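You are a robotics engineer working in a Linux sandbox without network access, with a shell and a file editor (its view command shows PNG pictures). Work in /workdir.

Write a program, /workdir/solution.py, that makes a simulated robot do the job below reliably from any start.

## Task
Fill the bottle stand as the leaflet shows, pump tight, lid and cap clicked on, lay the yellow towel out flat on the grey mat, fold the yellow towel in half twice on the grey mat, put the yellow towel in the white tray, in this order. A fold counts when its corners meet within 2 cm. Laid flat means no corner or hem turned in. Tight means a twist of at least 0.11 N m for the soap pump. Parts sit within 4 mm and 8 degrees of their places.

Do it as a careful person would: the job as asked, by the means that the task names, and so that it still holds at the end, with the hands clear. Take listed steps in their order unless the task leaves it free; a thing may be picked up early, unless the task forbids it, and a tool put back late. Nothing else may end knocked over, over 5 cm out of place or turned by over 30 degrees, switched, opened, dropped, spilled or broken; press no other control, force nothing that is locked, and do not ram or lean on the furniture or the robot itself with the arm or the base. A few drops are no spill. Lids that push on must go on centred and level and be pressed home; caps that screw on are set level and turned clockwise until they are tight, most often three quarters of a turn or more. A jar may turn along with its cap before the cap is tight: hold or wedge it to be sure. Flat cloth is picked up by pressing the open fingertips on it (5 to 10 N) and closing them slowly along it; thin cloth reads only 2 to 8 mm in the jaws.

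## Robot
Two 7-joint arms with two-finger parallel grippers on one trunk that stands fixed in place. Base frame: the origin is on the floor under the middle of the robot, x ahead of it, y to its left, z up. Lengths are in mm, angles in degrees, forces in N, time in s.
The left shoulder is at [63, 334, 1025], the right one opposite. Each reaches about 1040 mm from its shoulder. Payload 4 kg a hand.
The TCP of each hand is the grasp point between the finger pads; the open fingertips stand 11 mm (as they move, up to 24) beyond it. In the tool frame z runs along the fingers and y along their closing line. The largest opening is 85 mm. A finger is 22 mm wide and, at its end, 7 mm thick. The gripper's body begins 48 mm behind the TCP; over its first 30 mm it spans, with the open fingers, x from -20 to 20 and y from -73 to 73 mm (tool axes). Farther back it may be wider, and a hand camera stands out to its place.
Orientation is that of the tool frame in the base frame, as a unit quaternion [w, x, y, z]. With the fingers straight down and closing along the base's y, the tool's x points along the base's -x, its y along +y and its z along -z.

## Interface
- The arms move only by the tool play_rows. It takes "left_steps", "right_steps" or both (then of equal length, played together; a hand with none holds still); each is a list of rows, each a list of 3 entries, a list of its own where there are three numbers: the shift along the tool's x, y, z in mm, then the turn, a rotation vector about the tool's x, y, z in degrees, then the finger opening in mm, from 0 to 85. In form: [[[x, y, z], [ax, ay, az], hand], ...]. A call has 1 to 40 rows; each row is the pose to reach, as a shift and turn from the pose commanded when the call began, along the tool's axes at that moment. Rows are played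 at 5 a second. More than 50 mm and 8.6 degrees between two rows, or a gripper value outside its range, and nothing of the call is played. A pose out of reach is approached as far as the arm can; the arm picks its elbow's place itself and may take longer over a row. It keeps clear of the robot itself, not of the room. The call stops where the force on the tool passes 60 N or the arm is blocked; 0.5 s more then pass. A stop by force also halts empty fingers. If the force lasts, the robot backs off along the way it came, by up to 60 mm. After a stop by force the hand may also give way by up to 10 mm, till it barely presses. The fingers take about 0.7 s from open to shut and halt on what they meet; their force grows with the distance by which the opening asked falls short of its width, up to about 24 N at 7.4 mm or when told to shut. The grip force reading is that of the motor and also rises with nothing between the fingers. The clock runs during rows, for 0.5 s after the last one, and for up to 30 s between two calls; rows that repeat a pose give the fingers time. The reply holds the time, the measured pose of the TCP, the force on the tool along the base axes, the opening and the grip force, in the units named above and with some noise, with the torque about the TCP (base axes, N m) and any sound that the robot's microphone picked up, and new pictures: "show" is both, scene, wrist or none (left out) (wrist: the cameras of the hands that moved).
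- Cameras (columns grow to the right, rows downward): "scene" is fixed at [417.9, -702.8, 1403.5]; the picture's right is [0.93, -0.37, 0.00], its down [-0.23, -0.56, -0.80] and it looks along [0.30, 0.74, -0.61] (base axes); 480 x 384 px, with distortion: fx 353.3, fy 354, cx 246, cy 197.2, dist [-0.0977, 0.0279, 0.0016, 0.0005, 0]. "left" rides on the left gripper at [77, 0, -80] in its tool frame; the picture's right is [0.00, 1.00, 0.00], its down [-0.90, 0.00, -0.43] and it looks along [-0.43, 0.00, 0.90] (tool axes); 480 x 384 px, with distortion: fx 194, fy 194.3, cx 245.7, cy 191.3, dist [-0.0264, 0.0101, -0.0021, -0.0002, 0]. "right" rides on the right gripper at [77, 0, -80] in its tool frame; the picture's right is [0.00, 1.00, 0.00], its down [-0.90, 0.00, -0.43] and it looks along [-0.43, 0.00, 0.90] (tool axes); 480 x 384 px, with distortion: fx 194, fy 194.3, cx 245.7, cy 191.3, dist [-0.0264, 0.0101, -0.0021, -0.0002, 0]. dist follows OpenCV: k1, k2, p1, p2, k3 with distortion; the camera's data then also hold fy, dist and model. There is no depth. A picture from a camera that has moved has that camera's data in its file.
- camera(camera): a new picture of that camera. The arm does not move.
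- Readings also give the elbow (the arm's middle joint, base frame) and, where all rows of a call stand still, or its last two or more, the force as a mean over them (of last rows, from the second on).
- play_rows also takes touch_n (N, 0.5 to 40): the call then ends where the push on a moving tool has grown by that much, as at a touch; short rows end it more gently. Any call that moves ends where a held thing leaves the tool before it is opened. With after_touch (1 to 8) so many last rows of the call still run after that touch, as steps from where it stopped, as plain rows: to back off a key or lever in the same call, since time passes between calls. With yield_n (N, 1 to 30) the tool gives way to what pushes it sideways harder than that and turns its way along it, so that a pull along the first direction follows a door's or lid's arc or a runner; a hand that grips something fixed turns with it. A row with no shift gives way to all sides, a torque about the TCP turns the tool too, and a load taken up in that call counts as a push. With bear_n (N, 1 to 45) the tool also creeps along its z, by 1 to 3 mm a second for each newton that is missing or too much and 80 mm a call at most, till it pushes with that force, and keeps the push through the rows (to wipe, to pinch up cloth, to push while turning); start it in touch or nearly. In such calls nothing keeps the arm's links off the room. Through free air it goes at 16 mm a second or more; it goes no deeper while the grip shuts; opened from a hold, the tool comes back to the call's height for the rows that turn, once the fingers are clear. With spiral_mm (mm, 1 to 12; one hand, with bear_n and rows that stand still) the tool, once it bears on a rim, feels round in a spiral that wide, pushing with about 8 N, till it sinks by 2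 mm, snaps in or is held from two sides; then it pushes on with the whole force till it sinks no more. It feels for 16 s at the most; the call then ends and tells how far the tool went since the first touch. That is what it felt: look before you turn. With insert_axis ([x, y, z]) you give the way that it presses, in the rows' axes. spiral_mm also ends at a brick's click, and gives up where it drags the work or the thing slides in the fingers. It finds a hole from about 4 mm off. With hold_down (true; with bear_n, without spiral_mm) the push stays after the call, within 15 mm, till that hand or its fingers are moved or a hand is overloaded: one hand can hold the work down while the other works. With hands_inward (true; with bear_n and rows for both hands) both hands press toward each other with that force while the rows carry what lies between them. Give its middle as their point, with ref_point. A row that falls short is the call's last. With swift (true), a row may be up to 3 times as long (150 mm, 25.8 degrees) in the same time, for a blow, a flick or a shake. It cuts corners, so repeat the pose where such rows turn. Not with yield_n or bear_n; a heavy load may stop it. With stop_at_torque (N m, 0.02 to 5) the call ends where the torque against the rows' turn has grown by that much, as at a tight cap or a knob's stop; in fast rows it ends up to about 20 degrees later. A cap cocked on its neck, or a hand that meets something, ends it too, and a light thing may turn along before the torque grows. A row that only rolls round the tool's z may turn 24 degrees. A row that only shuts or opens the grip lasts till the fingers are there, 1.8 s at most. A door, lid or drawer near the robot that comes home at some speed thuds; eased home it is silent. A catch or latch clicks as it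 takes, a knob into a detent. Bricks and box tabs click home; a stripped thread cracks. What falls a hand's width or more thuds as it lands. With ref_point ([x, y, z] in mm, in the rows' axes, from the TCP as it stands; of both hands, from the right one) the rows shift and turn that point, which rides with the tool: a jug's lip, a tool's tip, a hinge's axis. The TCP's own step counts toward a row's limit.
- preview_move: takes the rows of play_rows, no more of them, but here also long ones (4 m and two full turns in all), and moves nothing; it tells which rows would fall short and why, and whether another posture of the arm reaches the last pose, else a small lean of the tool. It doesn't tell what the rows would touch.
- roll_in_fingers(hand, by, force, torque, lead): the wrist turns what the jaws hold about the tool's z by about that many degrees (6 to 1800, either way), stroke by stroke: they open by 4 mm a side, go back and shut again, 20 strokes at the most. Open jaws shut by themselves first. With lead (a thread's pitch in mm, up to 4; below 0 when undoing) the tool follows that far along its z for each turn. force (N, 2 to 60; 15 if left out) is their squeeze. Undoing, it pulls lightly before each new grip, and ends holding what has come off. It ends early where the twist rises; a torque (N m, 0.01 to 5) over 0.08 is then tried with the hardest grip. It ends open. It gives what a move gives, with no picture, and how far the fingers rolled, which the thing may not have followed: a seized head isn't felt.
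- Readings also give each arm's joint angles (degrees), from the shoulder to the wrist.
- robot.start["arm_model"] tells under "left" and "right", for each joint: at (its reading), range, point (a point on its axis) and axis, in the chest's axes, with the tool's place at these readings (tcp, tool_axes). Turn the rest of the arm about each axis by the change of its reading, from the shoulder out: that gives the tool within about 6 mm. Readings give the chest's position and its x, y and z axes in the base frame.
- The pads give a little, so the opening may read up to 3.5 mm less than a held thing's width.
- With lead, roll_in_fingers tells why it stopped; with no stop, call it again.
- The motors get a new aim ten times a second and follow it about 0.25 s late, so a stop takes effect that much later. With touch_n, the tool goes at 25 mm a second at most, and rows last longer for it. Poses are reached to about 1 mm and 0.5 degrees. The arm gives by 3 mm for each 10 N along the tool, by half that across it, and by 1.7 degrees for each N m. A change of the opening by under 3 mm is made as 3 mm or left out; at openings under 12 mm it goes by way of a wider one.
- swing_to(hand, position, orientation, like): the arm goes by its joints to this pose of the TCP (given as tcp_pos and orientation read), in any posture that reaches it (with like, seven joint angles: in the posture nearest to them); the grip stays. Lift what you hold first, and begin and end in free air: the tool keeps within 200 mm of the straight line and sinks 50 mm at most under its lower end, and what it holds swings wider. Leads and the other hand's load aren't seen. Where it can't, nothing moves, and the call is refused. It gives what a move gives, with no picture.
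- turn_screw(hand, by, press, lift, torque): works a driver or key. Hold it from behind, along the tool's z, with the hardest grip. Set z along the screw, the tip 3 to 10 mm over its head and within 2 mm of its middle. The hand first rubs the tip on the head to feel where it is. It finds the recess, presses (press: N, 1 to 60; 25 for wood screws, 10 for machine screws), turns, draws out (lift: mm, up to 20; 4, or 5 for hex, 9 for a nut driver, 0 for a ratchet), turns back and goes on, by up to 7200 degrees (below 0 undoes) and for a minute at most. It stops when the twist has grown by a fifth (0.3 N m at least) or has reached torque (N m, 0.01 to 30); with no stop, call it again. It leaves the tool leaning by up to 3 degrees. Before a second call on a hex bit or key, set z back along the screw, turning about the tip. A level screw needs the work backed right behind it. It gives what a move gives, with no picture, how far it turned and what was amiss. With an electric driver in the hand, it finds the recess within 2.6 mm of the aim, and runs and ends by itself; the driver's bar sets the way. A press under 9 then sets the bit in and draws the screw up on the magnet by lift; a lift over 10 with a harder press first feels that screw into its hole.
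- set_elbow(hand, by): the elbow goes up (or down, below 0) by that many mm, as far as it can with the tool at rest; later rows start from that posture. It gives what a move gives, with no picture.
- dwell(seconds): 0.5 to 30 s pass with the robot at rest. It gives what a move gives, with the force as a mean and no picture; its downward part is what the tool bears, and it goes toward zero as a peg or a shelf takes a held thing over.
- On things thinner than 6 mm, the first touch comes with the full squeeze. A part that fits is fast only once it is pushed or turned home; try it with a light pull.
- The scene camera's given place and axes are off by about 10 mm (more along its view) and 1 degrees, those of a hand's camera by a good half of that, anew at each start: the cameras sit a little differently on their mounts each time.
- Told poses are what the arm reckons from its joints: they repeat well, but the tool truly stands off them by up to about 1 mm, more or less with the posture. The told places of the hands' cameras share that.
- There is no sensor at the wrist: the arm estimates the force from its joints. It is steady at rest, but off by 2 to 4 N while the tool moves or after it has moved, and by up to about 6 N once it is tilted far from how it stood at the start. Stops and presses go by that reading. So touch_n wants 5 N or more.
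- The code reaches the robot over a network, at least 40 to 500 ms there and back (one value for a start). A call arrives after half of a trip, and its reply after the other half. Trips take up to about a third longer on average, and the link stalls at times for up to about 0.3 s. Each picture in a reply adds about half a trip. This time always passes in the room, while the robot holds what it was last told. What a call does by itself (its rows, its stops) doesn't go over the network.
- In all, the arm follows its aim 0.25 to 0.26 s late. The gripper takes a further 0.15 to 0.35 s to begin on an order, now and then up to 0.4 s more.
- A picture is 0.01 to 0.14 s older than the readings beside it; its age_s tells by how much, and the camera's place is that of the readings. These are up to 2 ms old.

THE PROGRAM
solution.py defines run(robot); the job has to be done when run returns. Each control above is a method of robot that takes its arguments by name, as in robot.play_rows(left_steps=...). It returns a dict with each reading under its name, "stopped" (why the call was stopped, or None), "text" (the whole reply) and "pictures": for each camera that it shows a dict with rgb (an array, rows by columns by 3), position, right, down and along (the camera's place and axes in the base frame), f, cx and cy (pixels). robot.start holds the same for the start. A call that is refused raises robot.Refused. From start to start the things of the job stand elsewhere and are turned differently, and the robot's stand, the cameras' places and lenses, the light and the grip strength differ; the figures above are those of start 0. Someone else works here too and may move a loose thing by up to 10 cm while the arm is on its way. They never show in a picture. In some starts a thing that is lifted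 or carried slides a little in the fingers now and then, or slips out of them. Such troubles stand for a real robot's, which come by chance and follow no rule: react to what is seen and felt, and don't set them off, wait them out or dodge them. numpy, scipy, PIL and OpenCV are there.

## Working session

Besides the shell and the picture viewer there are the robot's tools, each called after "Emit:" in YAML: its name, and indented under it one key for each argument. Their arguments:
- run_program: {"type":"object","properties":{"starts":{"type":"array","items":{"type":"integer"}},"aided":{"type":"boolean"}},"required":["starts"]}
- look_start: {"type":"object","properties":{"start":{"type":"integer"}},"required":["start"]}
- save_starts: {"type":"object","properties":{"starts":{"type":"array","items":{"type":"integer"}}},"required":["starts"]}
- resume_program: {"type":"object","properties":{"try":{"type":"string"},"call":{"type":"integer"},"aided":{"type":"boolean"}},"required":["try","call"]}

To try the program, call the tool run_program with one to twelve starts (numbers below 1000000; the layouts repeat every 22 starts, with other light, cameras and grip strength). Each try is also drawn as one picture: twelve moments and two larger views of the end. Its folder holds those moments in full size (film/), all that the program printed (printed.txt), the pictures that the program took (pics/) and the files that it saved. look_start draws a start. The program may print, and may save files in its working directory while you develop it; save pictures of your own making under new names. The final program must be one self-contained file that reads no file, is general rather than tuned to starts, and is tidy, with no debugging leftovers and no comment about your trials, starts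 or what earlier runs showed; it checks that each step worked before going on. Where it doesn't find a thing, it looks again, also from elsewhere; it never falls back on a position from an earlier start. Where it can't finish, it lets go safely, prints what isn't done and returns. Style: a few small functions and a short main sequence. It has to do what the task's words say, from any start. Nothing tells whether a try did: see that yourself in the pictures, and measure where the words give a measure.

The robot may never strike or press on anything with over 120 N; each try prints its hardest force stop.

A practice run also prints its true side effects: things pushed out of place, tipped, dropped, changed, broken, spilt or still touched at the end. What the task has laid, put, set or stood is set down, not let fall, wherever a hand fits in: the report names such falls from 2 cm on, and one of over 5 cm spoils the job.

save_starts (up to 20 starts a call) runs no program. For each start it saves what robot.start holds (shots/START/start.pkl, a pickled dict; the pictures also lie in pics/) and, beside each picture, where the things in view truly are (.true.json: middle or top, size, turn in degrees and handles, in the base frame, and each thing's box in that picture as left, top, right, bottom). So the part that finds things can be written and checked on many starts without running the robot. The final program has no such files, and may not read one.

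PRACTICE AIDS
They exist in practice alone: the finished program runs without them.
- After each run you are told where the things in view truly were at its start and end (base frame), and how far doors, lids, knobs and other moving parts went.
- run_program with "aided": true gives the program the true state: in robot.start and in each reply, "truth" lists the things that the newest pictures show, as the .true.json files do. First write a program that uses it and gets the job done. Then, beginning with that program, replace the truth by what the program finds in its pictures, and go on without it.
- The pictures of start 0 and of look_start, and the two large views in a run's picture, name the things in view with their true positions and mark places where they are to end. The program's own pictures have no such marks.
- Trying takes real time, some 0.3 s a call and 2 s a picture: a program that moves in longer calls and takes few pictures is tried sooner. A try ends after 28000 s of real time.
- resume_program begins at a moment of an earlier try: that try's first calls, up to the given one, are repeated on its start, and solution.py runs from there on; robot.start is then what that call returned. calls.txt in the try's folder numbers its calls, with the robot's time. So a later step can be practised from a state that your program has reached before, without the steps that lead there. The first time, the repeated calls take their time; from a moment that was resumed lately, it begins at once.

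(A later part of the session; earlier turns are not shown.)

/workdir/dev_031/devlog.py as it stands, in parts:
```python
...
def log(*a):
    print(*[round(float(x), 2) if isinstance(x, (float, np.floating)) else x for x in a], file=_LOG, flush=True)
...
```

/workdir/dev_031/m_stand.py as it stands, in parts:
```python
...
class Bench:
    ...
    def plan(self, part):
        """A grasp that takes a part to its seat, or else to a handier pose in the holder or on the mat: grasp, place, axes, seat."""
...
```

```bash
cd /workdir; head -c 29000 dev/m_stand.py
```

```text
# ---------------------------------------------------------------- the bottle stand

STANDING = [3, 3, 0.01, 0.01, 0.01, 5]
LOOSE = [3, 3, 3, 4, 4, 4]
SPARE, RUN_IN = 16.0, 36.0
STROKE, SLIP, NOZZLE_PLAY, THREAD, PITCH = 70, 30, 42, 720, 3.0
HOPS = [0 * UP] + [radius * toward(a + 15 * radius) for radius in (2, 4) for a in range(0, 360, 60)]
Seat = namedtuple("Seat", "base offset entry slack turns")


def place_of(seat):
    return seat.base.place(np.array(seat.offset, float))


def make_things():
    """The stand, its parts and the pump's holder. Labels, slots and nozzle point along -x."""
    nozzle = block(np.linspace(-33.7, -5, 6), (-3.2, 3.2), (37.5, 43))
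    return (Thing("bottle stand", [(block((-35.8, 35.8), (-101, 101), (0, 26)), WOOD)], sides=2),
            Thing("soap bottle", [(block((-25.8, 25.8), (-25.8, 25.8), (0, 88.5)), PINK), (drum((11.8, 88.5), (11.8, 103)), PINK)],
                  [(68, 14, 52)], label=(76, 44, 68), sides=4),
            Thing("freshener jar", [(drum((26.7, 0), (26.7, 45.5)), GREEN), (drum((21.2, 45.5), (21.2, 54.3)), GREEN)],
                  [(36, 9, 53)], label=(86, 24, 40)),
            Thing("gargle bottle", [(drum((20.6, 0), (20.6, 59.5), (11, 68.5)), DARK), (drum((13.7, 76), (13.7, 87.3)), WHITE)],
                  [(50, 12, 41)], label=(120, 29, 51)),
            Thing("dosing cap", [(drum((16.6, 0), (16.5, 24)), BLUE)], [(14, 8, 34)]),
            Thing("vented lid", [(drum((26.2, 0), (26.6, 18)), WHITE)], [(11, 7, 53)]),
            Thing("soap pump", [(drum((15.5, 0), (15.5, 18)), WHITE), (drum((11, 34), (11, 44)), WHITE), (nozzle, WHITE),
                                (drum((4.5, 18), (4.5, 34), step=45), WHITE),
                                (drum(*((2.5, z) for z in np.linspace(-77, 0, 8)), step=45), WHITE)],
                  [(12, 6, 31), (-22, 6, 5), (-42, 6, 5)], sides=1),
            Thing("pump holder", [(drum((29, 0), (29, 8)), STEEL), (drum((11, 8), (11, 102)), STEEL)]))


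def turn_to_label(bottle, views, others):
    """Turns a bottle's model about its axis till its label lies where the views show it."""
    span, low, high = bottle.label
    side, azimuths = bottle.solids[0], np.arange(0, 360, 2)
    outward = np.array([toward(a) for a in azimuths])
    reach = outward @ side.normals.T / np.where(abs(side.normals[:, 2]) < 0.1, -side.offsets, np.inf)
    normals = side.normals[reach.argmax(1)] @ bottle.R.T
    points = bottle.place(outward / reach.max(1)[:, None] + np.linspace(low, high, 7)[:, None, None] * UP)
    votes = weights = 0.0
    for view in views:
        weight = (np.clip((unit(view.position - points) * normals).sum(-1) - 0.12, 0, 1) ** 2 * view.shows(points, others)).mean(0)
        seen = view.colours(points)
        paper = (PAPER(seen) & ~side.colour(seen)).mean(0) > 0.4
        votes, weights = votes + weight * np.where(paper, 1, -1), weights + weight
    turns = np.arange(0, 360, 90 if bottle.sides else 2) + 0.0
    covered = abs(wrap(azimuths - 180 - turns[:, None])) < span / 2
    bottle.R = bottle.R @ turn(turns[(covered @ (votes / (weights + 0.01))).argmax()] * UP)


def turn_to_slots(lid, views):
    """Turns the lid's model till its slots lie on the dark stripes."""
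    along, across = np.meshgrid(np.linspace(-12, 12, 9), np.arange(-10.5, 11, 3.5))
    stripes = np.stack([along, across, np.full_like(along, 18)], -1)
    turns = [lid.R @ turn(azimuth * UP) for azimuth in range(0, 180, 2)]
    lid.R = max(turns, key=lambda R: sum(view.colours(lid.p + stripes @ R.T).mean((1, 2)) @ [3, -4, 3, -4, 3, -4, 3] for view in views))


def turn_to_nozzle(pump, views):
    """Turns the upright pump's model till its nozzle lies where the views show it."""
    out, aside = np.meshgrid(np.linspace(18, 31, 6), (-8, -1.5, 1.5, 8))
    lines = np.stack([-out, aside, np.full_like(out, 41)], -1)
    turns = [pump.R @ turn(azimuth * UP) for azimuth in range(0, 360, 3)]
    pump.R = max(turns, key=lambda R: sum(WHITE(view.colours(pump.p + lines @ R.T)).mean(1) @ [-2, 3, 3, -2] for view in views))
    fit(pump, views, [1, 1, 1, 0.01, 0.01, 5], reaches=(4, 2, 2))


def grasps(part):
    """Ways to hold a part as it rests: place and axes of the tool in the part's axes, width, and which grip it is."""
    if part.upright():
        ways = [aim(azimuth, tilt) for azimuth in range(0, 360, 90 if part.sides == 4 else 15) for tilt in (0, 10, 20, 32, -10, -20, -32)]
    else:
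        azimuth = wrap(heading(part.R[2]))
        azimuth -= wrap(azimuth, 90) if part.sides == 4 else 0
        ways = [aim(azimuth + 90 + 90 * side, side * tilt) for side in (1, -1) for tilt in (0, 15, 30, 45, 52, 60, 68, 80, 90, 100, 115, 130)]
    own = part.moved(np.zeros(3), np.eye(3)).points()
    for (number, (height, depth, width)), R in product(enumerate(part.grips[:1] if part.upright() else part.grips), ways):
        p = height * UP - (tip_length(width) - depth) * R[:, 2]
        if Body(finger_solids(width + 6), p, R).gap(own) > 1:
            yield p, R, width, number


def leaflet(foot, R):
    """The room that the leaflet takes as it leans back from its foot."""
    return Body([Solid(np.r_[block((0, 310), (-230, 230), [-5]), block((142, 310), (-230, 230), [260])])], foot, R)


def gap_between(first, second):
    return min(first.gap(second.points()), second.gap(first.points()))


def find_stand(stand, hand, mat, views, others=()):
    """Finds the stand in the views, or else in new ones from round the mat."""
    table, views = mat.p[2] - MAT_THICKNESS, list(views)
    for side in (90, 60, -90, 0, None):
        if find(stand, views, frame(mat.p, 0).grid(640, 5.0), stand.rests(table), others, STANDING) > 0.25:
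            return face_away(stand, 180)
        if side is not None:
            target = mat.place(320 * toward(side))
            views += [look(hand, target, hand.bearing(target) + azimuth, 140, 340, table + HEADROOM + 10) for azimuth in (-30, 30)]
    raise Trouble("the bottle stand is not to be seen")


class Bench:
    """The bottle stand, the things about it and the hand that works there."""

    def __init__(self, rig, mat, views):
        self.rig, self.mat, self.hold, self.done = rig, mat, None, set()
        self.things = self.stand, self.soap, self.jar, self.gargle, self.cap, self.lid, self.pump, self.holder = make_things()
        find_stand(self.stand, rig.nearest(mat.p), mat, views)
        self.hand = rig.nearest(self.stand.p)
        self.table = mat.p[2] - MAT_THICKNESS
        self.seats = {self.jar: Seat(self.stand, (0, -2.5, 6), 20, 8, [0]),
                      self.gargle: Seat(self.stand, (0, -69, 6), 20, 8, [0]),
                      self.soap: Seat(self.stand, (0, 65, 6), 20, 8, [0]),
                      self.pump: Seat(self.soap, (0, 0, 94.5), 86, 14, [0]),
                      self.lid: Seat(self.jar, (0, 0, 47), 8, 2.5, [0, 180]),
                      self.cap: Seat(self.gargle, (0, 0, 68), 20, 4, range(0, 360, 15))}
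        self.rack = Seat(self.holder, (0, 0, 88), 92, 40, range(-150, 181, 30))

    def seat_of(self, part):
        return place_of(self.seats[part])

    def others(self, *left_out):
        return [thing for thing in self.things if thing.p is not None and thing not in left_out]

    def obstacles(self, *left_out):
        """The other things, and the leaflet that leans back behind the stand."""
        return self.others(*left_out) + [leaflet(self.stand.at(88, 0), self.stand.R)]

    def look(self, target, azimuth, aside, above):
        return look(self.hand, target, self.hand.bearing(target) + azimuth, aside, above, self.table + HEADROOM + 10)

    # Seeing

    def confirm(self, thing, views):
        """Fits a thing near where it was; tells whether it is there."""
        p, R = thing.p, thing.R
        seen = fit(thing, views, STANDING if thing.R[2, 2] > 0.9999 and thing is not self.pump else LOOSE, self.others(thing))[0]
        log('CONFIRM', thing.name, f'{seen:.2f}', thing.p - p, turn_of(thing.R @ R.T))
        if seen < 0.3 or norm(thing.p - p) > 12:
            thing.p, thing.R = p, R
            return False
        return True

    def check_unmoved(self, thing, view):
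        """Makes sure that a view does not gainsay where a thing is thought to be; tells where it shows it."""
        twin, others = thing.moved(thing.p, thing.R), self.others(thing)
        if sum(len(outline(twin, solid, view, others)[0]) for solid in twin.solids) < 30:
            return thing
        seen = fit(twin, [view], STANDING, others)[0]
        log('UNMOVED', thing.name, f'{seen:.2f}', twin.p - thing.p)
        if seen < 0.25 or norm(twin.p - thing.p) > 6.5:
            raise Trouble(f"the {thing.name} has moved")
        return twin if seen > 0.6 and norm(twin.p - thing.p) < 3.5 else thing

    def search(self, thing, views, least):
        """Finds a thing anew by at least that share of its outline: standing or lying on the table or, after a fall, on the stand."""
        grid = frame(self.stand.at(-110, 0), 0).grid(400, 4.0)
        choices = [(self.table, 0, STANDING)]
        if thing in self.seats:
            seat, top = self.seat_of(thing)[2] if self.seats[thing].base.p is not None else self.table, self.table + 26
            choices += [(self.table + 5, 90, LOOSE), (seat, 0, LOOSE), (top, 0, LOOSE), (seat, 22, LOOSE), (top, 90, LOOSE)]
        if thing is self.pump:
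            choices[:2] = choices[1], (self.table + 10, 0, [3, 3, 3, 1, 1, 8])
        best, others = (least, None, thing.R), self.obstacles(thing, thing is self.pump and self.holder)
        for floor, tilt, spread in choices:
            seen = find(thing, views, grid, thing.rests(floor, tilt), others, spread)
            best = max(best, (seen, thing.p, thing.R), key=lambda found: found[0])
            if seen > 0.5:
                break
        seen, thing.p, thing.R = best
        if thing.p is not None and thing.p[2] < self.table + 1 and abs(self.mat.local(thing.p)[:2]).max() < MAT_SIZE / 2:
            thing.p = at_height(thing.p, self.mat.p[2])
        log('SEARCH', thing.name, f'{seen:.2f}', thing.p, thing.R[:, 0] * 100, thing.R[:, 2] * 100)

    def survey(self):
        """Finds all things, looking from more places while one is missing."""
        views, middle = [], self.stand.at(-110, 40)
        for least, places in ((0.5, [(0, 0, 0, 70, 370), (0, 0, 60, 180, 290), (0, 0, -60, 180, 290)]),
                              (0.28, [(0, 160, 0, 40, 300), (0, -160, 0, 40, 300), (80, 0, 0, 20, 300)])):
            views += [self.look(middle + self.stand.R @ (ahead, left, 0), *way) for ahead, left, *way in places]
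            before = self.stand.moved(self.stand.p, self.stand.R)
            if not self.confirm(self.stand, views):
                find_stand(self.stand, self.hand, self.mat, views, self.others(self.stand))
            for thing in self.things[1:]:
                if thing in self.done:
                    thing.p, thing.R = self.stand.place(before.local(thing.p)), self.stand.R @ before.R.T @ thing.R
                elif thing is self.holder and self.pump.p is not None and self.pump.upright() and self.pump.p[2] < self.table + 95:
                    thing.p = at_height(self.pump.p, self.table)
                elif thing.p is None or not self.confirm(thing, views):
                    self.search(thing, views, least)
            if len(self.others()) == len(self.things):
                return

    def inspect(self, thing):
        """Takes a close look at a thing from three sides and finds its front; near its seat, sees to its base too."""
        for _ in range(3):
            if thing.p is not None:
                views = [self.look(thing.points().mean(0), side, 150, 200) for side in (-100, 0, 100)]
                near = thing in self.seats and norm(thing.p - self.seat_of(thing)) < 15
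                if self.confirm(thing, views):
                    if near:
                        self.confirm(self.seats[thing].base, views)
                    if thing.label:
                        turn_to_label(thing, views, self.others(thing))
                    elif thing is self.lid:
                        turn_to_slots(thing, views)
                    elif thing is self.pump and thing.upright():
                        turn_to_nozzle(thing, views)
                    report(self.rig.robot, self, 'inspect', [thing])
                    return
            self.survey()
        raise Trouble(f"the {thing.name} is not to be seen")

    def sits(self, part):
        """Whether a part is on its seat, level and the right way round."""
        facing = heading(part.R[:, 0]) - heading(self.stand.R[:, 0])
        return (norm(part.p - self.seat_of(part)) < 7 and angle_between(part.R[:, 2], UP) < 8
                and (part in (self.pump, self.cap) or min(abs(wrap(facing - a)) for a in self.seats[part].turns) < 4.5))

    # Planning

    def rate(self, p, R, opening, rise, obstacles):
        """How well the hand gets to a pose from above: 1 is with ease, under 0 not at all."""
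        ease = -1 if abs(R[2, 1]) > 0.15 else min(self.hand.ease(q, R, 25) for q in (p, p + rise * UP))
        if ease <= 0:
            return -1.0
        points = hand_points(p, R, opening)
        column = np.concatenate([points - back * R[:, 2] + up * UP for back, up in ((0, 0), (18, 0), (RUN_IN, 0), (RUN_IN, 25), (RUN_IN, 55))])
        column = column[column[:, 2] < max(points[:, 2].min() + 1, self.table + HEADROOM)]
        gap = min(body.gap(column) for body in obstacles)
        return min(0.8, 2 * ease, (gap - 1) / 7, (points[:, 2].min() - self.table - 1) / 1.5) - 0.002 * angle_between(R[:, 2], -UP)

    def rates(self, part, holds, p, R, rise):
        obstacles = [body for body in self.obstacles(part) if body.gap(p) < 200] + [part.moved(p, R)]
        return np.array([self.rate(p + R @ place, R @ axes, width + SPARE, rise, obstacles) for place, axes, width, _ in holds])

    def stopovers(self, part, R):
        """Poses on the mat, clear of other things and at a handy distance, for a part that has these axes."""
        places = self.mat.grid(88, 22).reshape(-1, 3)
        near = [min(other.gap(place + 20 * UP) for other in self.others(part)) for place in places]
        place = places[np.argmin(abs(norm((places - self.hand.shoulder)[:, :2]) - 600) + 5 * np.maximum(0, 150 - np.array(near))
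                                 + 0.3 * norm(places - self.stand.p))]
        for azimuth in range(0, 360, 30):
            axes = turn(azimuth * UP) @ (R if part is self.pump else np.eye(3))
            shape = part.moved(np.zeros(3), axes).points()
            yield place - at_height(shape.mean(0), shape[:, 2].min()), axes

    def plan(self, part):
        """A grasp that takes a part to its seat, or else to a handier pose in the holder or on the mat: grasp, place, axes, seat."""
        holds, own = list(grasps(part)), part.moved(np.zeros(3), np.eye(3))
        goals = [(seat, self.stand.R @ turn(a * UP), (seat is self.rack) * (0.2 + abs(a) / 2000))
                 for seat in [self.seats[part]] + [self.rack] * (part is self.pump and self.holder.p is not None) for a in seat.turns]
        now = self.rates(part, holds, part.p, part.R, 30)
        usable = np.array([number == 0 and not (part is self.pump and own.hides(place + axes @ self.hand.camera, np.array([-83 * UP]), 0.0)[0])
                           for place, axes, _, number in holds])
        seated = np.array([np.where(usable, self.rates(part, holds, place_of(seat) + 5 * UP, R, seat.entry + 5), -1) for seat, R, _ in goals])
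        detours = np.array([[detour] for *_, detour in goals])
        direct = np.minimum(now, seated) - detours
        which, hold = np.unravel_index(direct.argmax(), direct.shape)
        seat, R, _ = goals[which]
        best = direct.max(), holds[hold], place_of(seat), R, seat
        if best[0] < 0.35 and not (part is self.pump and part.upright()):
            for place, R in self.stopovers(part, part.R):
                there = self.rates(part, holds, place, R, 30)
                onward = (np.minimum(there, seated) - detours).max() if part.upright() or part is self.pump else 1.0
                score = min(np.minimum(now, there).max(), onward) - 0.2
                if score > best[0]:
                    best = score, holds[np.minimum(now, there).argmax()], place, R, None
        log('PLAN', part.name, f'{best[0]:.2f} direct {direct.max():.2f} now {now.max():.2f} seat {seated[0].max():.2f}', best[4] and best[4].base.name, best[1][3],
            'pick', part.R @ best[1][1][:, 0] * 100, part.R @ best[1][1][:, 2] * 100, 'put', best[3] @ best[1][1][:, 0] * 100, best[3] @ best[1][1][:, 2] * 100)
        if best[0] < -0.15:
            raise Trouble(f"there is no way to take hold of the {part.name}")
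        return best[1:]

    # Handling

    def follow_hand(self, part):
        part.p, part.R = self.hand.p + self.hand.R @ self.hold[0], self.hand.R @ self.hold[1]

    def tool_for(self, p, R):
        """The pose of the tool that has the held part at this one."""
        axes = R @ self.hold[1].T
        return p - axes @ self.hold[0], axes

    def pick(self, part, grasp):
        hand, rig, (place, axes, width, _) = self.hand, self.rig, grasp
        p, R = part.place(place), part.R @ axes
        start = p - RUN_IN * R[:, 2]
        over = start + max(0, part.points()[:, 2].max() + 12 - hand_points(start, R, width + SPARE)[:, 2].min()) * UP
        rig.fly(hand, over, hand.within_reach(over, R), 85, self.table + HEADROOM + 30)
        self.check_unmoved(part, photograph(hand))
        rig.follow({hand: [(q, hand.within_reach(q, R), width + SPARE) for q in (over, over, start, start)]}, step=15)
        rig.go(hand, start, R)
        if rig.feel(hand, p, 8.0) > 3:
            raise Trouble(f"the fingers met something at the {part.name}")
        rig.go(hand, opening=0)
        log('GRIP', part.name, hand.read('width'), hand.read('grip_force'), hand.read('ft_force'), hand.pose()[0] - p)
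        if abs(hand.read("width") - width + 0.5) > 3:
            raise Trouble(f"the fingers missed the {part.name}")
        p, R = hand.p, hand.R
        middle = (part.at(0, 0, place[2]) - p) @ R
        self.hold = (part.p - p) @ R - (0, middle[1], 0), R.T @ part.R

    def carry(self, part, p, R):
        """Takes the held part to a pose, nowhere higher than it must go to clear the table and the other things."""
        hand, obstacles, goal = self.hand, self.obstacles(part), self.tool_for(p, R)

        def clear(place, axes):
            axes = hand.within_reach(place, axes)
            load, points = part.moved(place + axes @ self.hold[0], axes @ self.hold[1]), hand_points(place, axes, hand.read("width"))
            return (min(load.points()[:, 2].min() - 10, points[:, 2].min()) > self.table + 6
                    and all(min(body.gap(points), gap_between(body, load)) > 9 for body in obstacles if body.gap(place) < 200))

        at, turned = hand.line((hand.p, hand.R), goal)
        poses = [at(share) for share in np.linspace(0, 1, 2 + int(max(norm(goal[0] - hand.p) / 20, turned / 5)))]
        heights = [next((z for z in hand.p[2] + np.arange(6, 300, 8) if clear(at_height(q, z), axes)), hand.p[2] + 300) for q, axes in poses]
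        way = [(at_height(q, z), axes) for (q, axes), z in zip(poses, ndimage.maximum_filter1d(heights, 3))]
        self.rig.follow({hand: [(q, hand.within_reach(q, axes), None) for q, axes in way] + [(*goal, None)] * 2}, step=25)
        self.follow_hand(part)

    def let_go(self):
        hand, self.hold = self.hand, None
        self.rig.go(hand, opening=min(85, hand.read("width") + SPARE))
        clear = hand.p - RUN_IN * hand.R[:, 2]
        way = chain([hand.p, clear, at_height(clear, max(clear[2] + 20, self.table + HEADROOM + 30))], 4)
        self.rig.follow({hand: [(p, hand.within_reach(p, hand.R), None) for p in way]})

    def set_down(self, part, p, R):
        """Puts the held part on a free place."""
        self.carry(part, p + 18 * UP, R)
        self.rig.feel(self.hand, self.hand.p - 24 * UP)
        part.p, part.R = p, R
        self.let_go()

    def sight_slide(self, part):
        """Sees how far the part has slid in the fingers; gives the view."""
        self.follow_hand(part)
        view, twin = photograph(self.hand), part.moved(part.p, part.R)
        seen = fit(twin, [view], [0.01, 0.01, 6, 0.01, 0.01, 0.01], self.others(part), (14, 6, 3))[0]
        log('SLIDE', part.name, f'{seen:.2f}', twin.p - part.p); report(self.rig.robot, self, 'held', [part])
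        if seen > 0.15:
            part.p, self.hold = twin.p, ((twin.p - self.hand.p) @ self.hand.R, self.hold[1])
        return view

    def insert(self, part, seat, R):
        """Lowers the held part into or onto its base, hopping about where it meets the rim."""
        hand, rig, base = self.hand, self.rig, seat.base
        self.carry(part, place_of(seat) + (seat.entry + 14) * UP, R)
        base.p = self.check_unmoved(base, self.sight_slide(part)).p
        p, height = place_of(seat), seat.entry + 9
        for hop in HOPS:
            rig.follow({hand: [(at_height(hand.p, hand.p[2] + 3 * bool(hop.any())), None, None),
                               (*self.tool_for(p + hop + height * UP, R), None)]}, step=10)
            rig.go(hand, *self.tool_for(p + hop + (height - 1) * UP, R))
            rig.feel(hand, hand.p - (height + 8) * UP)
            self.follow_hand(part)
            log('INSERT', part.name, part.p - p, turn_of(part.R @ R.T), hand.read('ft_force'))
            if part.p[2] > p[2] + 2:
                rig.press(hand, 8)
                self.follow_hand(part)
                log('PRESS', part.name, part.p - p, hand.read('ft_force'))
            if part.p[2] > p[2] + seat.slack and not hop.any():
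                self.sight_slide(part)
            if part.p[2] < p[2] + seat.slack:
                part.p, part.R = at_height(part.p, p[2]), R
                return self.let_go()
            height = part.p[2] - p[2] + 9
        rig.go(hand, *self.tool_for(at_height(part.p, p[2] + seat.entry + 14), R), step=10)
        raise Trouble(f"the {part.name} does not go home")

    def park(self, part, rested):
        """Frees the hand after a mishap; a part that it still holds is put down as it rested before."""
        if self.hold:
            self.rig.play({self.hand: [(self.hand.p, self.hand.R, 0)] * 5})
        if not self.hold or self.hand.read("width") < 2:
            self.let_go()
        elif part is self.pump and rested[2, 2] > 0.9:
            self.insert(part, self.rack, rested)
        else:
            hold = [(-self.hold[0] @ self.hold[1], self.hold[1].T, self.hand.read("width"), 0)]
            self.set_down(part, *max(self.stopovers(part, rested), key=lambda pose: self.rates(part, hold, *pose, 30)[0]))

    def bring(self, part):
        """Takes a part to its seat, by way of the mat if need be, till it is seen to sit there."""
        self.inspect(self.seats[part].base)
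        for _ in range(9):
            self.inspect(part)
            if self.sits(part):
                return self.done.add(part)
            before = part.p, part.R
            grasp, p, R, seat = self.plan(part)
            try:
                self.pick(part, grasp)
                if seat:
                    self.insert(part, seat, R)
                else:
                    self.set_down(part, p, R)
            except Trouble as trouble:
                print(f"Trying again: {trouble}.")
                log('TROUBLE', trouble)
                part.p, part.R = before
                with suppress(Trouble):
                    self.park(part, before[1])
                part.p = None
                self.survey()
        raise Trouble(f"the {part.name} does not get to its place")

    def click(self, part):
        """Sets a lid or cap on and presses it with the shut fingers till it is heard to snap."""
        hand, rig, snaps = self.hand, self.rig, self.rig.snaps
        self.bring(part)
        top = part.at(0, 0, part.local(part.points())[:, 2].max())
        poses = [(top - tip_length(0) * R[:, 2], R) for R in (aim(azimuth, tilt) for azimuth in range(0, 360, 15) for tilt in (0, 5, 10, 20))]
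        p, R = max(poses, key=lambda pose: self.rate(*pose, 0, 30, self.obstacles(part, self.seats[part].base)))
        rig.fly(hand, p + 20 * UP, hand.within_reach(p + 20 * UP, R), 0, self.table + HEADROOM + 30)
        rig.go(hand, p + 8 * UP, R)
        rig.feel(hand, p - 8 * UP)
        log('TOP', part.name, (hand.p + tip_length(0) * hand.R[:, 2])[2] - self.table - 6, hand.read('ft_force'), R[:, 2])
        for force in (16, 24, 32, 42):
            rig.press(hand, force, 6)
            log('TOP', force, rig.snaps - snaps, (hand.p + tip_length(0) * hand.R[:, 2])[2] - self.table - 6, hand.read('ft_force'))
            if rig.snaps > snaps:
                break
        rig.go(hand, hand.p + 45 * UP, step=10)
        self.let_go()

    def stroke(self, by):
        """Turns the pump's collar by up to that many degrees, the fingers clear of the nozzle even if they slip; tells how far."""
        hand, rig, pump = self.hand, self.rig, self.pump
        bearing, (height, depth, width) = hand.bearing(pump.p), pump.grips[0]

        def pose(azimuth, tilt):
            R = aim(bearing + azimuth, tilt)
            return self.soap.at(0, 0, 92 + height) - (tip_length(width) - depth) * R[:, 2], R

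        tilt = max(range(0, 36, 3), key=lambda t: min(0.15, *(hand.ease(*pose(a, t)) for a in (-STROKE, 0, STROKE))))
        nozzle = heading(pump.R[:, 0]) - bearing
        first = min((a for a in range(-STROKE, STROKE + 1) if all(abs(wrap(nozzle - a + slip, 180)) < NOZZLE_PLAY for slip in (0, SLIP))),
                    key=lambda a: abs(a + by / 2))
        last, (p, R) = np.clip(first + by, -STROKE, STROKE), pose(first, tilt)
        if norm(hand.p - p) > 45:
            rig.fly(hand, p + 50 * UP, hand.within_reach(p + 50 * UP, R), 85, self.table + HEADROOM + 30)
            rig.follow({hand: [(q, hand.within_reach(q, R), None) for q in np.linspace(p + 40 * UP, p, 4)]})
        else:
            back = (pose(a, tilt) for a in np.linspace(wrap(heading(hand.R[:, 0]) - bearing), first, 8))
            rig.follow({hand: [(q + 6 * UP, axes, 85) for q, axes in back]})
        rig.go(hand, p, R)
        rig.go(hand, opening=0)
        log('STROKE', by, tilt, first, 'nozzle', wrap(heading(pump.R[:, 0])), hand.read('width'), hand.read('ft_force'), hand.p - p)
        if abs(hand.read("width") - width) > 3:
            raise Trouble("the fingers missed the pump's collar")
        start, azimuths = hand.R, np.r_[first, first, np.linspace(first, last, 2 + int(abs(last - first) / 4.5)), last]
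        stop = rig.play({hand: [(*pose(a, tilt), 0) for a in azimuths]}, bear_n=8, insert_axis=(-UP @ hand.R).tolist(), stop_at_torque=0.6)
        turned = turn_of(hand.R @ start.T)[2]
        log('TURNED', turned, bool(stop), hand.read('ft_force'), hand.read('torque').tolist(), hand.p - p)
        pump.R = turn(turned * UP) @ pump.R
        pump.p = pump.p + PITCH * turned / 360 * UP
        rig.go(hand, opening=85)
        log('OPENED', hand.read('torque').tolist())
        return turned

    def turn_pump(self, by):
        """Turns the pump stroke by stroke and looks at it; tells how far the fingers turned and how far it lags behind them."""
        turned = 0.0
        with suppress(Trouble):
            for _ in range(16):
                if abs(by - turned) > 2.5:
                    turned += self.stroke(by - turned)
        self.let_go()
        reckoned = self.pump.R
        self.inspect(self.pump)
        log('LAG', turned, turn_of(self.pump.R @ reckoned.T)[2], self.pump.p - self.seat_of(self.pump))
        return turned, turn_of(self.pump.R @ reckoned.T)[2]

    def tighten(self):
        """Sets the pump on with its nozzle to the front, where the thread ends too, and screws it down till its collar slips in the grip."""
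        self.bring(self.pump)
        left = THREAD + 0.75 * SLIP
        for _ in range(14):
            turned, lag = self.turn_pump(-max(left, SLIP))
            left += turned + lag
            if lag > 0.4 * SLIP and self.pump.p[2] < self.seat_of(self.pump)[2] - 4:
                return
        raise Trouble("the pump does not get tight")
```

```bash
cd /workdir; cat tools/fa.py; cat tools/flat.py; cat tools/cp.py; ls runs | sed 's/_start.*//' | sort | uniq -c | tail -12
```

```text
import sys,json,glob,numpy as np
run=sys.argv[1]; tags=sys.argv[2].split(',')
f=lambda c:str(np.asarray(c).round().astype(int).tolist()).replace(' ','')
R={}
for p in glob.glob(f'/workdir/runs/{run}_start*/log.txt'):
    st=p.split('start')[1].split('/')[0]; w=held=''
    for l in open(p):
        if l.startswith('PINCH'): w='/'.join(x.split(': ')[1] for x in l.strip()[7:-1].split(', '))
        if l[:3] in ('F1 ','F2 ','F3 '): R.setdefault(l[:2],[]).append((json.loads(l[3:]),st,w))
for tag in tags:
    for d,st,w in sorted(R.get(tag,[]),key=lambda r:(r[0]['v'] if len(sys.argv)<4 else 0,r[1],r[0]['n'])):
        b,a=np.array(d['before']),np.array(d['after']); h=f"{d['v']} {st}:{d['n']} w{w}"
        if tag=='F1': print(h,'len',f([b[1,1]-b[0,1],b[3,1]-b[2,1],b[0,0]-b[2,0],b[1,0]-b[3,0]]),'res',f(a[2:]-a[:2]),'fix',f((a-b)[:2,:2]))
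        if tag=='F2': print(h,'S',d['spread'],'pre',f([b[1]-b[0],b[2]-b[3]])[:],'res',f(a[1:]-a[0]),'base',f((a-b)[0,:2]),'seen',f(d['seen']))
        if tag=='F3': print(h,'' if d['ok'] else 'MISS',d['spread'],f((b[1:]-b[0])[:,:2]),'d',f(((a[1:]-a[0])-(b[1:]-b[0]))[:,:2]),'z',f(a[:,2]),'off',f(d['off']),'top',int(d['top']-744),f(d['size']))
import sys,glob,re,ast,numpy as np
rows=[]
for run in sys.argv[1].split(','):
  for p in sorted(glob.glob(f'/workdir/runs/{run}_start*/log.txt')):
    s=p.split('start')[1].split('/')[0]; seen=plan=None; w=None; tr=''
    for l in open(p):
        if l.startswith('SEEN'):
            m=re.match(r'SEEN (\d+) ([\d.]+) ([\d.]+) (\[\[.*?\]\])',l)
            new=(int(m[1]),float(m[2]),np.array(ast.literal_eval(m[4])))
            if plan and seen: rows.append((run,s,seen[0],seen[1],new[1],plan,w,tr,seen[2]))
            seen,plan,w,tr=new,None,None,''
        elif l.startswith(('PLAN lay','PLAN drag')):
            m=re.match(r'PLAN (\w+) (\S+) (\S+) (\[\[.*?\]\]) (.*)',l)
            plan=(m[1],float(m[2]),np.array(ast.literal_eval(m[4])),ast.literal_eval(m[5]))
        elif l.startswith('PINCH') and plan and w is None: w=list(ast.literal_eval(l[6:]).values())
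        elif l.startswith('TROUBLE') and plan: tr=l[8:30].strip()
if __name__=='__main__':
  for run,s,n,a,b,plan,w,tr,c in rows:
    kind=plan[0]; d=[np.sort(np.linalg.norm(c-q,axis=1))[:2].astype(int).tolist() for q in plan[2]]
    if eval(sys.argv[2]): print(run,f'{s}:{n}',kind,plan[1],''.join('XA'[h[2]] for h in plan[3]),str(d).replace(' ',''),w,a,'->',b,tr)
import sys,json,glob,pickle,re,cv2
sys.path.insert(0,'/workdir/dev'); from lib import *
ns=load('geometry','motion','view','things','stand','towel'); globals().update(ns)
def V(run,s,n):
    f=glob.glob(f'/workdir/runs/{run}_start{s}/v/{n:03d}_*.pkl')[0]; d=pk(f); v=view_of(ns,f,d['mount'],d['gain']); v.own=np.array([t for t in d['truth'] if 'towel' in t['name']][0]['own_corners']); return v
def cases(runs,tags):
  "name, view, corner, inward along two sides, tag"
  for run in runs:
    for p in sorted(glob.glob(f'/workdir/runs/{run}_start*/log.txt')):
        s=int(p.split('start')[1].split('/')[0])
        for l in open(p):
            if l[:2] in tags and l[2]==' ':
                d=json.loads(l[3:]); w=np.array(d['quad'])
                if l[:2]=='F1':
                    for k,n in enumerate(d['pics']): yield f'{s}:{n}',V(run,s,n),w[k],level(w[3-k]-w[k]),level(w[1-k]-w[k]),'F1'
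                elif d['pics']: yield f'{s}:{d["pics"][0]}',V(run,s,d['pics'][0]),w[0],level(w[3]-w[0]),level(w[1]-w[0]),l[:2]
def patch(v,c,a,b,z,lo=-35,hi=70,px=0.4):
    g=np.arange(lo,hi,px); P=at_height(c,744+z)+g[:,None,None]*a+g[None,:,None]*b
    return v.colours(P),(lambda q:(np.linalg.lstsq(np.c_[a[:2],b[:2]],(q-c)[:2],rcond=None)[0]-lo)/px)
if __name__=='__main__':
    T=[]
    for name,v,c,a,b,tag in cases(sys.argv[1].split(','),sys.argv[2].split(',')):
        im,to=patch(v,c,a,b,int(sys.argv[3])); r=np.clip((im[...,0]/np.percentile(im[...,0],80)-0.45)*400,0,255).astype(np.uint8); r=cv2.cvtColor(r,cv2.COLOR_GRAY2BGR)
        if len(sys.argv)>5: r=np.clip(im[...,::-1],0,255).astype(np.uint8).copy()
        for q in sorted(v.own[norm(v.own-c)<70],key=lambda q:q[2]):
            y,x=to(q); cv2.circle(r,(int(x),int(y)),2,(0,0,255) if q[2]>749 else (255,128,0),-1)
        cv2.putText(r,name,(3,12),0,0.45,(0,255,0),1); T.append(r)
    cols=int(sys.argv[4])
    while len(T)%cols: T.append(np.zeros_like(T[0]))
    cv2.imwrite('/workdir/viz/a.png',np.vstack([np.hstack(T[i:i+cols]) for i in range(0,len(T),cols)]))
     12 021
     12 022
      1 023
      1 024
     12 025
     12 026
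     12 027
     12 028
     12 029
     12 030
     12 031
     12 032
```

```bash
cd /workdir; python3 tools/fa.py 032 F1 | head -60; python3 tools/fa.py 031 F1 | head -40
```

```text
A 13:99 w5.1/4.9 len [318,309,292,279] res [[8,12,17],[5,10,12]] fix [[0,0],[2,0]]
A 16:99 w4.5/3.8 len [315,311,289,292] res [[17,15,8],[-1,11,20]] fix [[-3,-2],[7,-1]]
D 10:153 w4.0/4.4 len [309,317,292,291] res [[-13,9,21],[-2,3,9]] fix [[-1,-1],[2,1]]
D 16:153 w3.8/2.8 len [311,312,287,283] res [[-12,13,10],[-20,4,12]] fix [[2,0],[4,0]]
D 25:83 w4.8/4.5 len [313,304,290,289] res [[3,13,14],[-7,8,17]] fix [[-4,-3],[7,-2]]
D 3:83 w5.2/3.8 len [312,305,291,291] res [[0,12,14],[-5,7,16]] fix [[-4,-1],[7,-1]]
D 32:164 w4.0/2.9 len [307,312,287,285] res [[-16,10,19],[-19,2,12]] fix [[5,1],[4,0]]
D 35:84 w4.8/5.2 len [309,303,291,285] res [[7,11,16],[17,6,8]] fix [[1,-4],[3,2]]
D 5:99 w4.3/4.9 len [317,309,291,286] res [[8,16,16],[-5,12,9]] fix [[0,0],[4,-2]]
D 54:154 w4.3/3.3 len [315,312,292,295] res [[1,16,19],[-7,13,4]] fix [[-2,0],[9,-1]]
F 10:100 w6.8/4.4 len [313,311,288,290] res [[6,10,13],[-1,8,17]] fix [[0,-2],[8,-1]]
F 13:152 w4.3/4.9 len [309,316,293,282] res [[-7,8,20],[-2,7,16]] fix [[-3,-1],[13,-2]]
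F 21:84 w2.7/3.5 len [291,298,313,310] res [[-1,26,15],[-27,18,14]] fix [[-3,-2],[10,-3]]
F 25:154 w4.5/2.8 len [316,308,287,293] res [[3,10,13],[3,4,7]] fix [[-2,2],[5,-1]]
F 3:136 w3.8/5.2 len [313,313,296,286] res [[-6,15,9],[-23,7,9]] fix [[0,0],[13,-4]]
F 32:110 w4.0/6.1 len [317,310,291,285] res [[5,15,14],[2,10,16]] fix [[0,-2],[5,-2]]
F 54:83 w5.0/5.6 len [311,307,293,288] res [[7,10,16],[11,4,11]] fix [[6,-1],[2,2]]
F 8:101 w4.8/4.3 len [298,290,314,304] res [[7,14,12],[-1,10,6]] fix [[-5,-1],[9,-2]]
A 13:76 w4.3/5.1 len [309,309,293,287] res [[3,4,14],[-2,4,14]] fix [[-1,-1],[7,-1]]
A 25:77 w4.5/4.5 len [313,303,290,290] res [[1,6,15],[-5,3,15]] fix [[0,0],[5,-2]]
A 5:93 w4.3/4.9 len [315,310,292,292] res [[4,5,13],[-3,5,9]] fix [[-1,-1],[3,1]]
A 54:77 w5.0/5.9 len [310,304,291,290] res [[13,5,16],[9,4,8]] fix [[0,-1],[2,0]]
B 3:77 w3.8/4.5 len [313,304,290,290] res [[12,4,15],[9,6,14]] fix [[1,1],[5,0]]
B 32:77 w6.1/4.8 len [311,310,289,288] res [[24,4,9],[19,4,6]] fix [[0,0],[1,1]]
B 8:95 w4.8/4.8 len [297,288,308,308] res [[15,12,13],[2,8,12]] fix [[1,1],[1,1]]
C 10:77 w4.4/4.4 len [312,307,292,283] res [[11,4,15],[5,4,7]] fix [[0,0],[2,0]]
C 16:94 w3.8/5.6 len [313,312,288,289] res [[10,7,14],[-3,7,18]] fix [[4,-2],[4,0]]
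C 21:114 w3.9/4.3 len [310,316,289,290] res [[1,8,14],[-2,6,8]] fix [[2,0],[3,1]]
C 35:77 w4.4/5.2 len [309,303,291,285] res [[20,4,13],[10,9,7]] fix [[-2,-1],[2,0]]
```

```bash
cd /workdir; cat > tools/f1reg.py <<'E'
import sys,json,glob,ast,re,numpy as np
R=[]
for run in sys.argv[1].split(','):
  for p in glob.glob(f'/workdir/runs/{run}_start*/log.txt'):
    st=int(p.split('start')[1].split('/')[0]); w=h=None; k=0; plan=''
    for l in open(p):
        if l.startswith('PINCH'): w=list(ast.literal_eval(l[6:]).values())
        if l.startswith('HELD'): h=[v[0] for v in ast.literal_eval(l[5:]).values()]
        if l.startswith('PLAN fold'): plan=l
        if l.startswith('F1 '):
            d=json.loads(l[3:]); b,a=np.array(d['before']),np.array(d['after']); k+=1
            R.append(dict(run=run,st=st,k=k,v=d['v'],w=w,h=h,r=(a[2:]-a[:2])[:,0],s=(a[2:]-a[:2])[:,1],fix=(a-b)[:2,0],L=[b[0,0]-b[2,0],b[1,0]-b[3,0]],top=(a[2:,0]-b[:2,0]),d=d,plan=plan.strip()))
if __name__=='__main__':
  for r in sorted(R,key=lambda r:(r['run'],r['v'],r['k'])):
    print(r['run'],r['v'],r['st'],r['k'],r['w'],r['h'],'top',r['top'],'fix',r['fix'],'r',r['r'],r['plan'][10:].split(' ',2)[2] if len(sys.argv)>2 else '')
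E
python3 tools/f1reg.py 030,031,032 | head -70; python3 tools/f1reg.py 032 1 | cut -c1-200 | sed 's/.*r \[/[/' | head -20
```

```text
030 A 25 1 [3.9, 4.5] [3.9, 3.9] top [-4 -4] fix [2 2] r [-6 -6] 
030 A 54 1 [4.3, 5.0] [4.3, 4.3] top [-1  0] fix [1 4] r [-2 -4] 
030 A 5 1 [4.3, 4.9] [4.3, 4.9] top [14  1] fix [0 3] r [14 -2] 
030 A 13 1 [4.9, 4.3] [4.9, 4.3] top [ 5 -5] fix [1 2] r [ 4 -7] 
030 B 18 1 [5.5, 5.5] [5.5, 5.5] top [6 6] fix [0 6] r [6 0] 
030 B 32 1 [4.0, 4.4] [4.0, 4.4] top [16 -1] fix [2 0] r [14 -1] 
030 B 3 1 [3.8, 3.8] [3.8, 3.8] top [ 3 -2] fix [0 0] r [ 3 -2] 
030 B 25 2 [3.9, 4.8] [3.9, 4.8] top [26  5] fix [1 2] r [25  3] 
030 C 21 1 [2.3, 5.9] [2.3, 5.9] top [  3 -15] fix [0 0] r [  3 -15] 
030 C 35 1 [4.4, 4.4] [4.4, 4.4] top [ 4 -5] fix [0 3] r [ 4 -8] 
030 C 16 1 [3.8, 3.8] [3.8, 3.8] top [ 3 18] fix [ 0 16] r [3 2] 
030 C 10 1 [4.4, 4.8] [4.0, 4.4] top [-2 -1] fix [1 3] r [-3 -4] 
030 C 32 2 [4.4, 2.5] [4.0, 2.5] top [20  9] fix [6 6] r [14  3] 
031 A 5 1 [4.3, 4.9] [4.3, 4.9] top [3 0] fix [-1  3] r [ 4 -3] 
031 A 54 1 [5.0, 5.9] [5.0, 5.3] top [13 11] fix [0 2] r [13  9] 
031 A 13 1 [4.3, 5.1] [4.3, 5.1] top [2 5] fix [-1  7] r [ 3 -2] 
031 A 25 1 [4.5, 4.5] [4.5, 4.5] top [1 0] fix [0 5] r [ 1 -5] 
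031 B 3 1 [3.8, 4.5] [3.8, 4.5] top [13 14] fix [1 5] r [12  9] 
031 B 32 1 [6.1, 4.8] [6.1, 4.8] top [24 20] fix [0 1] r [24 19] 
031 B 8 1 [4.8, 4.8] [4.3, 4.3] top [16  3] fix [1 1] r [15  2] 
031 C 35 1 [4.4, 5.2] [4.4, 5.2] top [18 12] fix [-2  2] r [20 10] 
031 C 10 1 [4.4, 4.4] [4.4, 4.4] top [11  7] fix [0 2] r [11  5] 
031 C 16 1 [3.8, 5.6] [3.8, 5.6] top [14  1] fix [4 4] r [10 -3] 
031 C 21 1 [3.9, 4.3] [3.9, 4.3] top [3 1] fix [2 3] r [ 1 -2] 
032 A 16 1 [4.5, 3.8] [3.8, 3.8] top [14  6] fix [-3  7] r [17 -1] 
032 A 13 1 [5.1, 4.9] [5.1, 4.9] top [8 7] fix [0 2] r [8 5] 
032 D 35 1 [4.8, 5.2] [4.8, 5.2] top [ 8 20] fix [1 3] r [ 7 17] 
032 D 5 1 [4.3, 4.9] [4.3, 4.9] top [ 8 -1] fix [0 4] r [ 8 -5] 
032 D 3 1 [5.2, 3.8] [5.2, 3.8] top [-4  2] fix [-4  7] r [ 0 -5] 
032 D 25 1 [4.8, 4.5] [4.8, 3.9] top [-1  0] fix [-4  7] r [ 3 -7] 
032 D 32 2 [4.0, 2.9] [4.0, 2.5] top [-11 -15] fix [5 4] r [-16 -19] 
032 D 16 2 [3.8, 2.8] [3.8, 2.4] top [-10 -16] fix [2 4] r [-12 -20] 
032 D 10 2 [4.0, 4.4] [4.0, 3.5] top [-14   0] fix [-1  2] r [-13  -2] 
032 D 54 2 [4.3, 3.3] [4.3, 2.6] top [-1  2] fix [-2  9] r [ 1 -7] 
032 F 32 1 [4.0, 6.1] [4.0, 6.1] top [5 7] fix [0 5] r [5 2] 
032 F 21 1 [2.7, 3.5] [2.7, 3.5] top [ -4 -17] fix [-3 10] r [ -1 -27] 
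032 F 10 1 [6.8, 4.4] [4.4, 4.4] top [6 7] fix [0 8] r [ 6 -1] 
032 F 54 1 [5.0, 5.6] [5.0, 5.6] top [13 13] fix [6 2] r [ 7 11] 
032 F 8 1 [4.8, 4.3] [4.8, 4.3] top [2 8] fix [-5  9] r [ 7 -1] 
032 F 13 2 [4.3, 4.9] [4.3, 4.9] top [-10  11] fix [-3 13] r [-7 -2] 
032 F 3 2 [3.8, 5.2] [3.8, 2.4] top [ -6 -10] fix [ 0 13] r [ -6 -23] 
032 F 25 2 [4.5, 2.8] [4.5, 2.8] top [1 8] fix [-2  5] r [3 3] 
[17 -1] [('left', 87, 0, 0, 10), ('right', 86, 0, 0, 16)]
[8 5] [('left', 84, 0, 0, 8), ('right', 82, 0, 0, 10)]
[ 7 17] [('left', 90, 0, 0, 6), ('right', 89, 0, 0, 18)]
[ 8 -5] [('left', 93, 0, 0, 18), ('right', 91, 0, 0, 8)]
[ 0 -5] [('left', 87, 0, 0, 6), ('right', 86, 0, 0, 16)]
[ 3 -7] [('left', 88, 0, 0, 4), ('right', 87, 0, 0, 16)]
[-16 -19] [('left', 87, 0, 0, 10), ('right', 89, 0, 0, 20)]
[-12 -20] [('left', 86, 0, 0, 14), ('right', 87, 0, 0, 22)]
[-13  -2] [('left', 86, 0, 0, 10), ('right', 88, 0, 0, 16)]
[ 1 -7] [('left', 87, 0, 0, 10), ('right', 87, 0, 0, 18)]
[5 2] [('left', 89, 0, 0, 8), ('right', 88, 0, 0, 18)]
[ -1 -27] [('left', -46, 8, 0, 25), ('right', -47, 0, 0, 0)]
[ 6 -1] [('left', 85, 0, 0, 8), ('right', 84, 0, 0, 12)]
[ 7 11] [('left', 92, 0, 0, 4), ('right', 92, 0, 0, 20)]
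[ 7 -1] [('left', 84, 0, 0, 12), ('right', 83, 0, 0, 14)]
[-7 -2] [('left', 86, 0, 0, 10), ('right', 88, 0, 0, 16)]
[ -6 -23] [('left', 91, 0, 0, 12), ('right', 92, 0, 0, 22)]
[3 3] [('left', 90, 0, 0, 10), ('right', 89, 0, 0, 20)]
```

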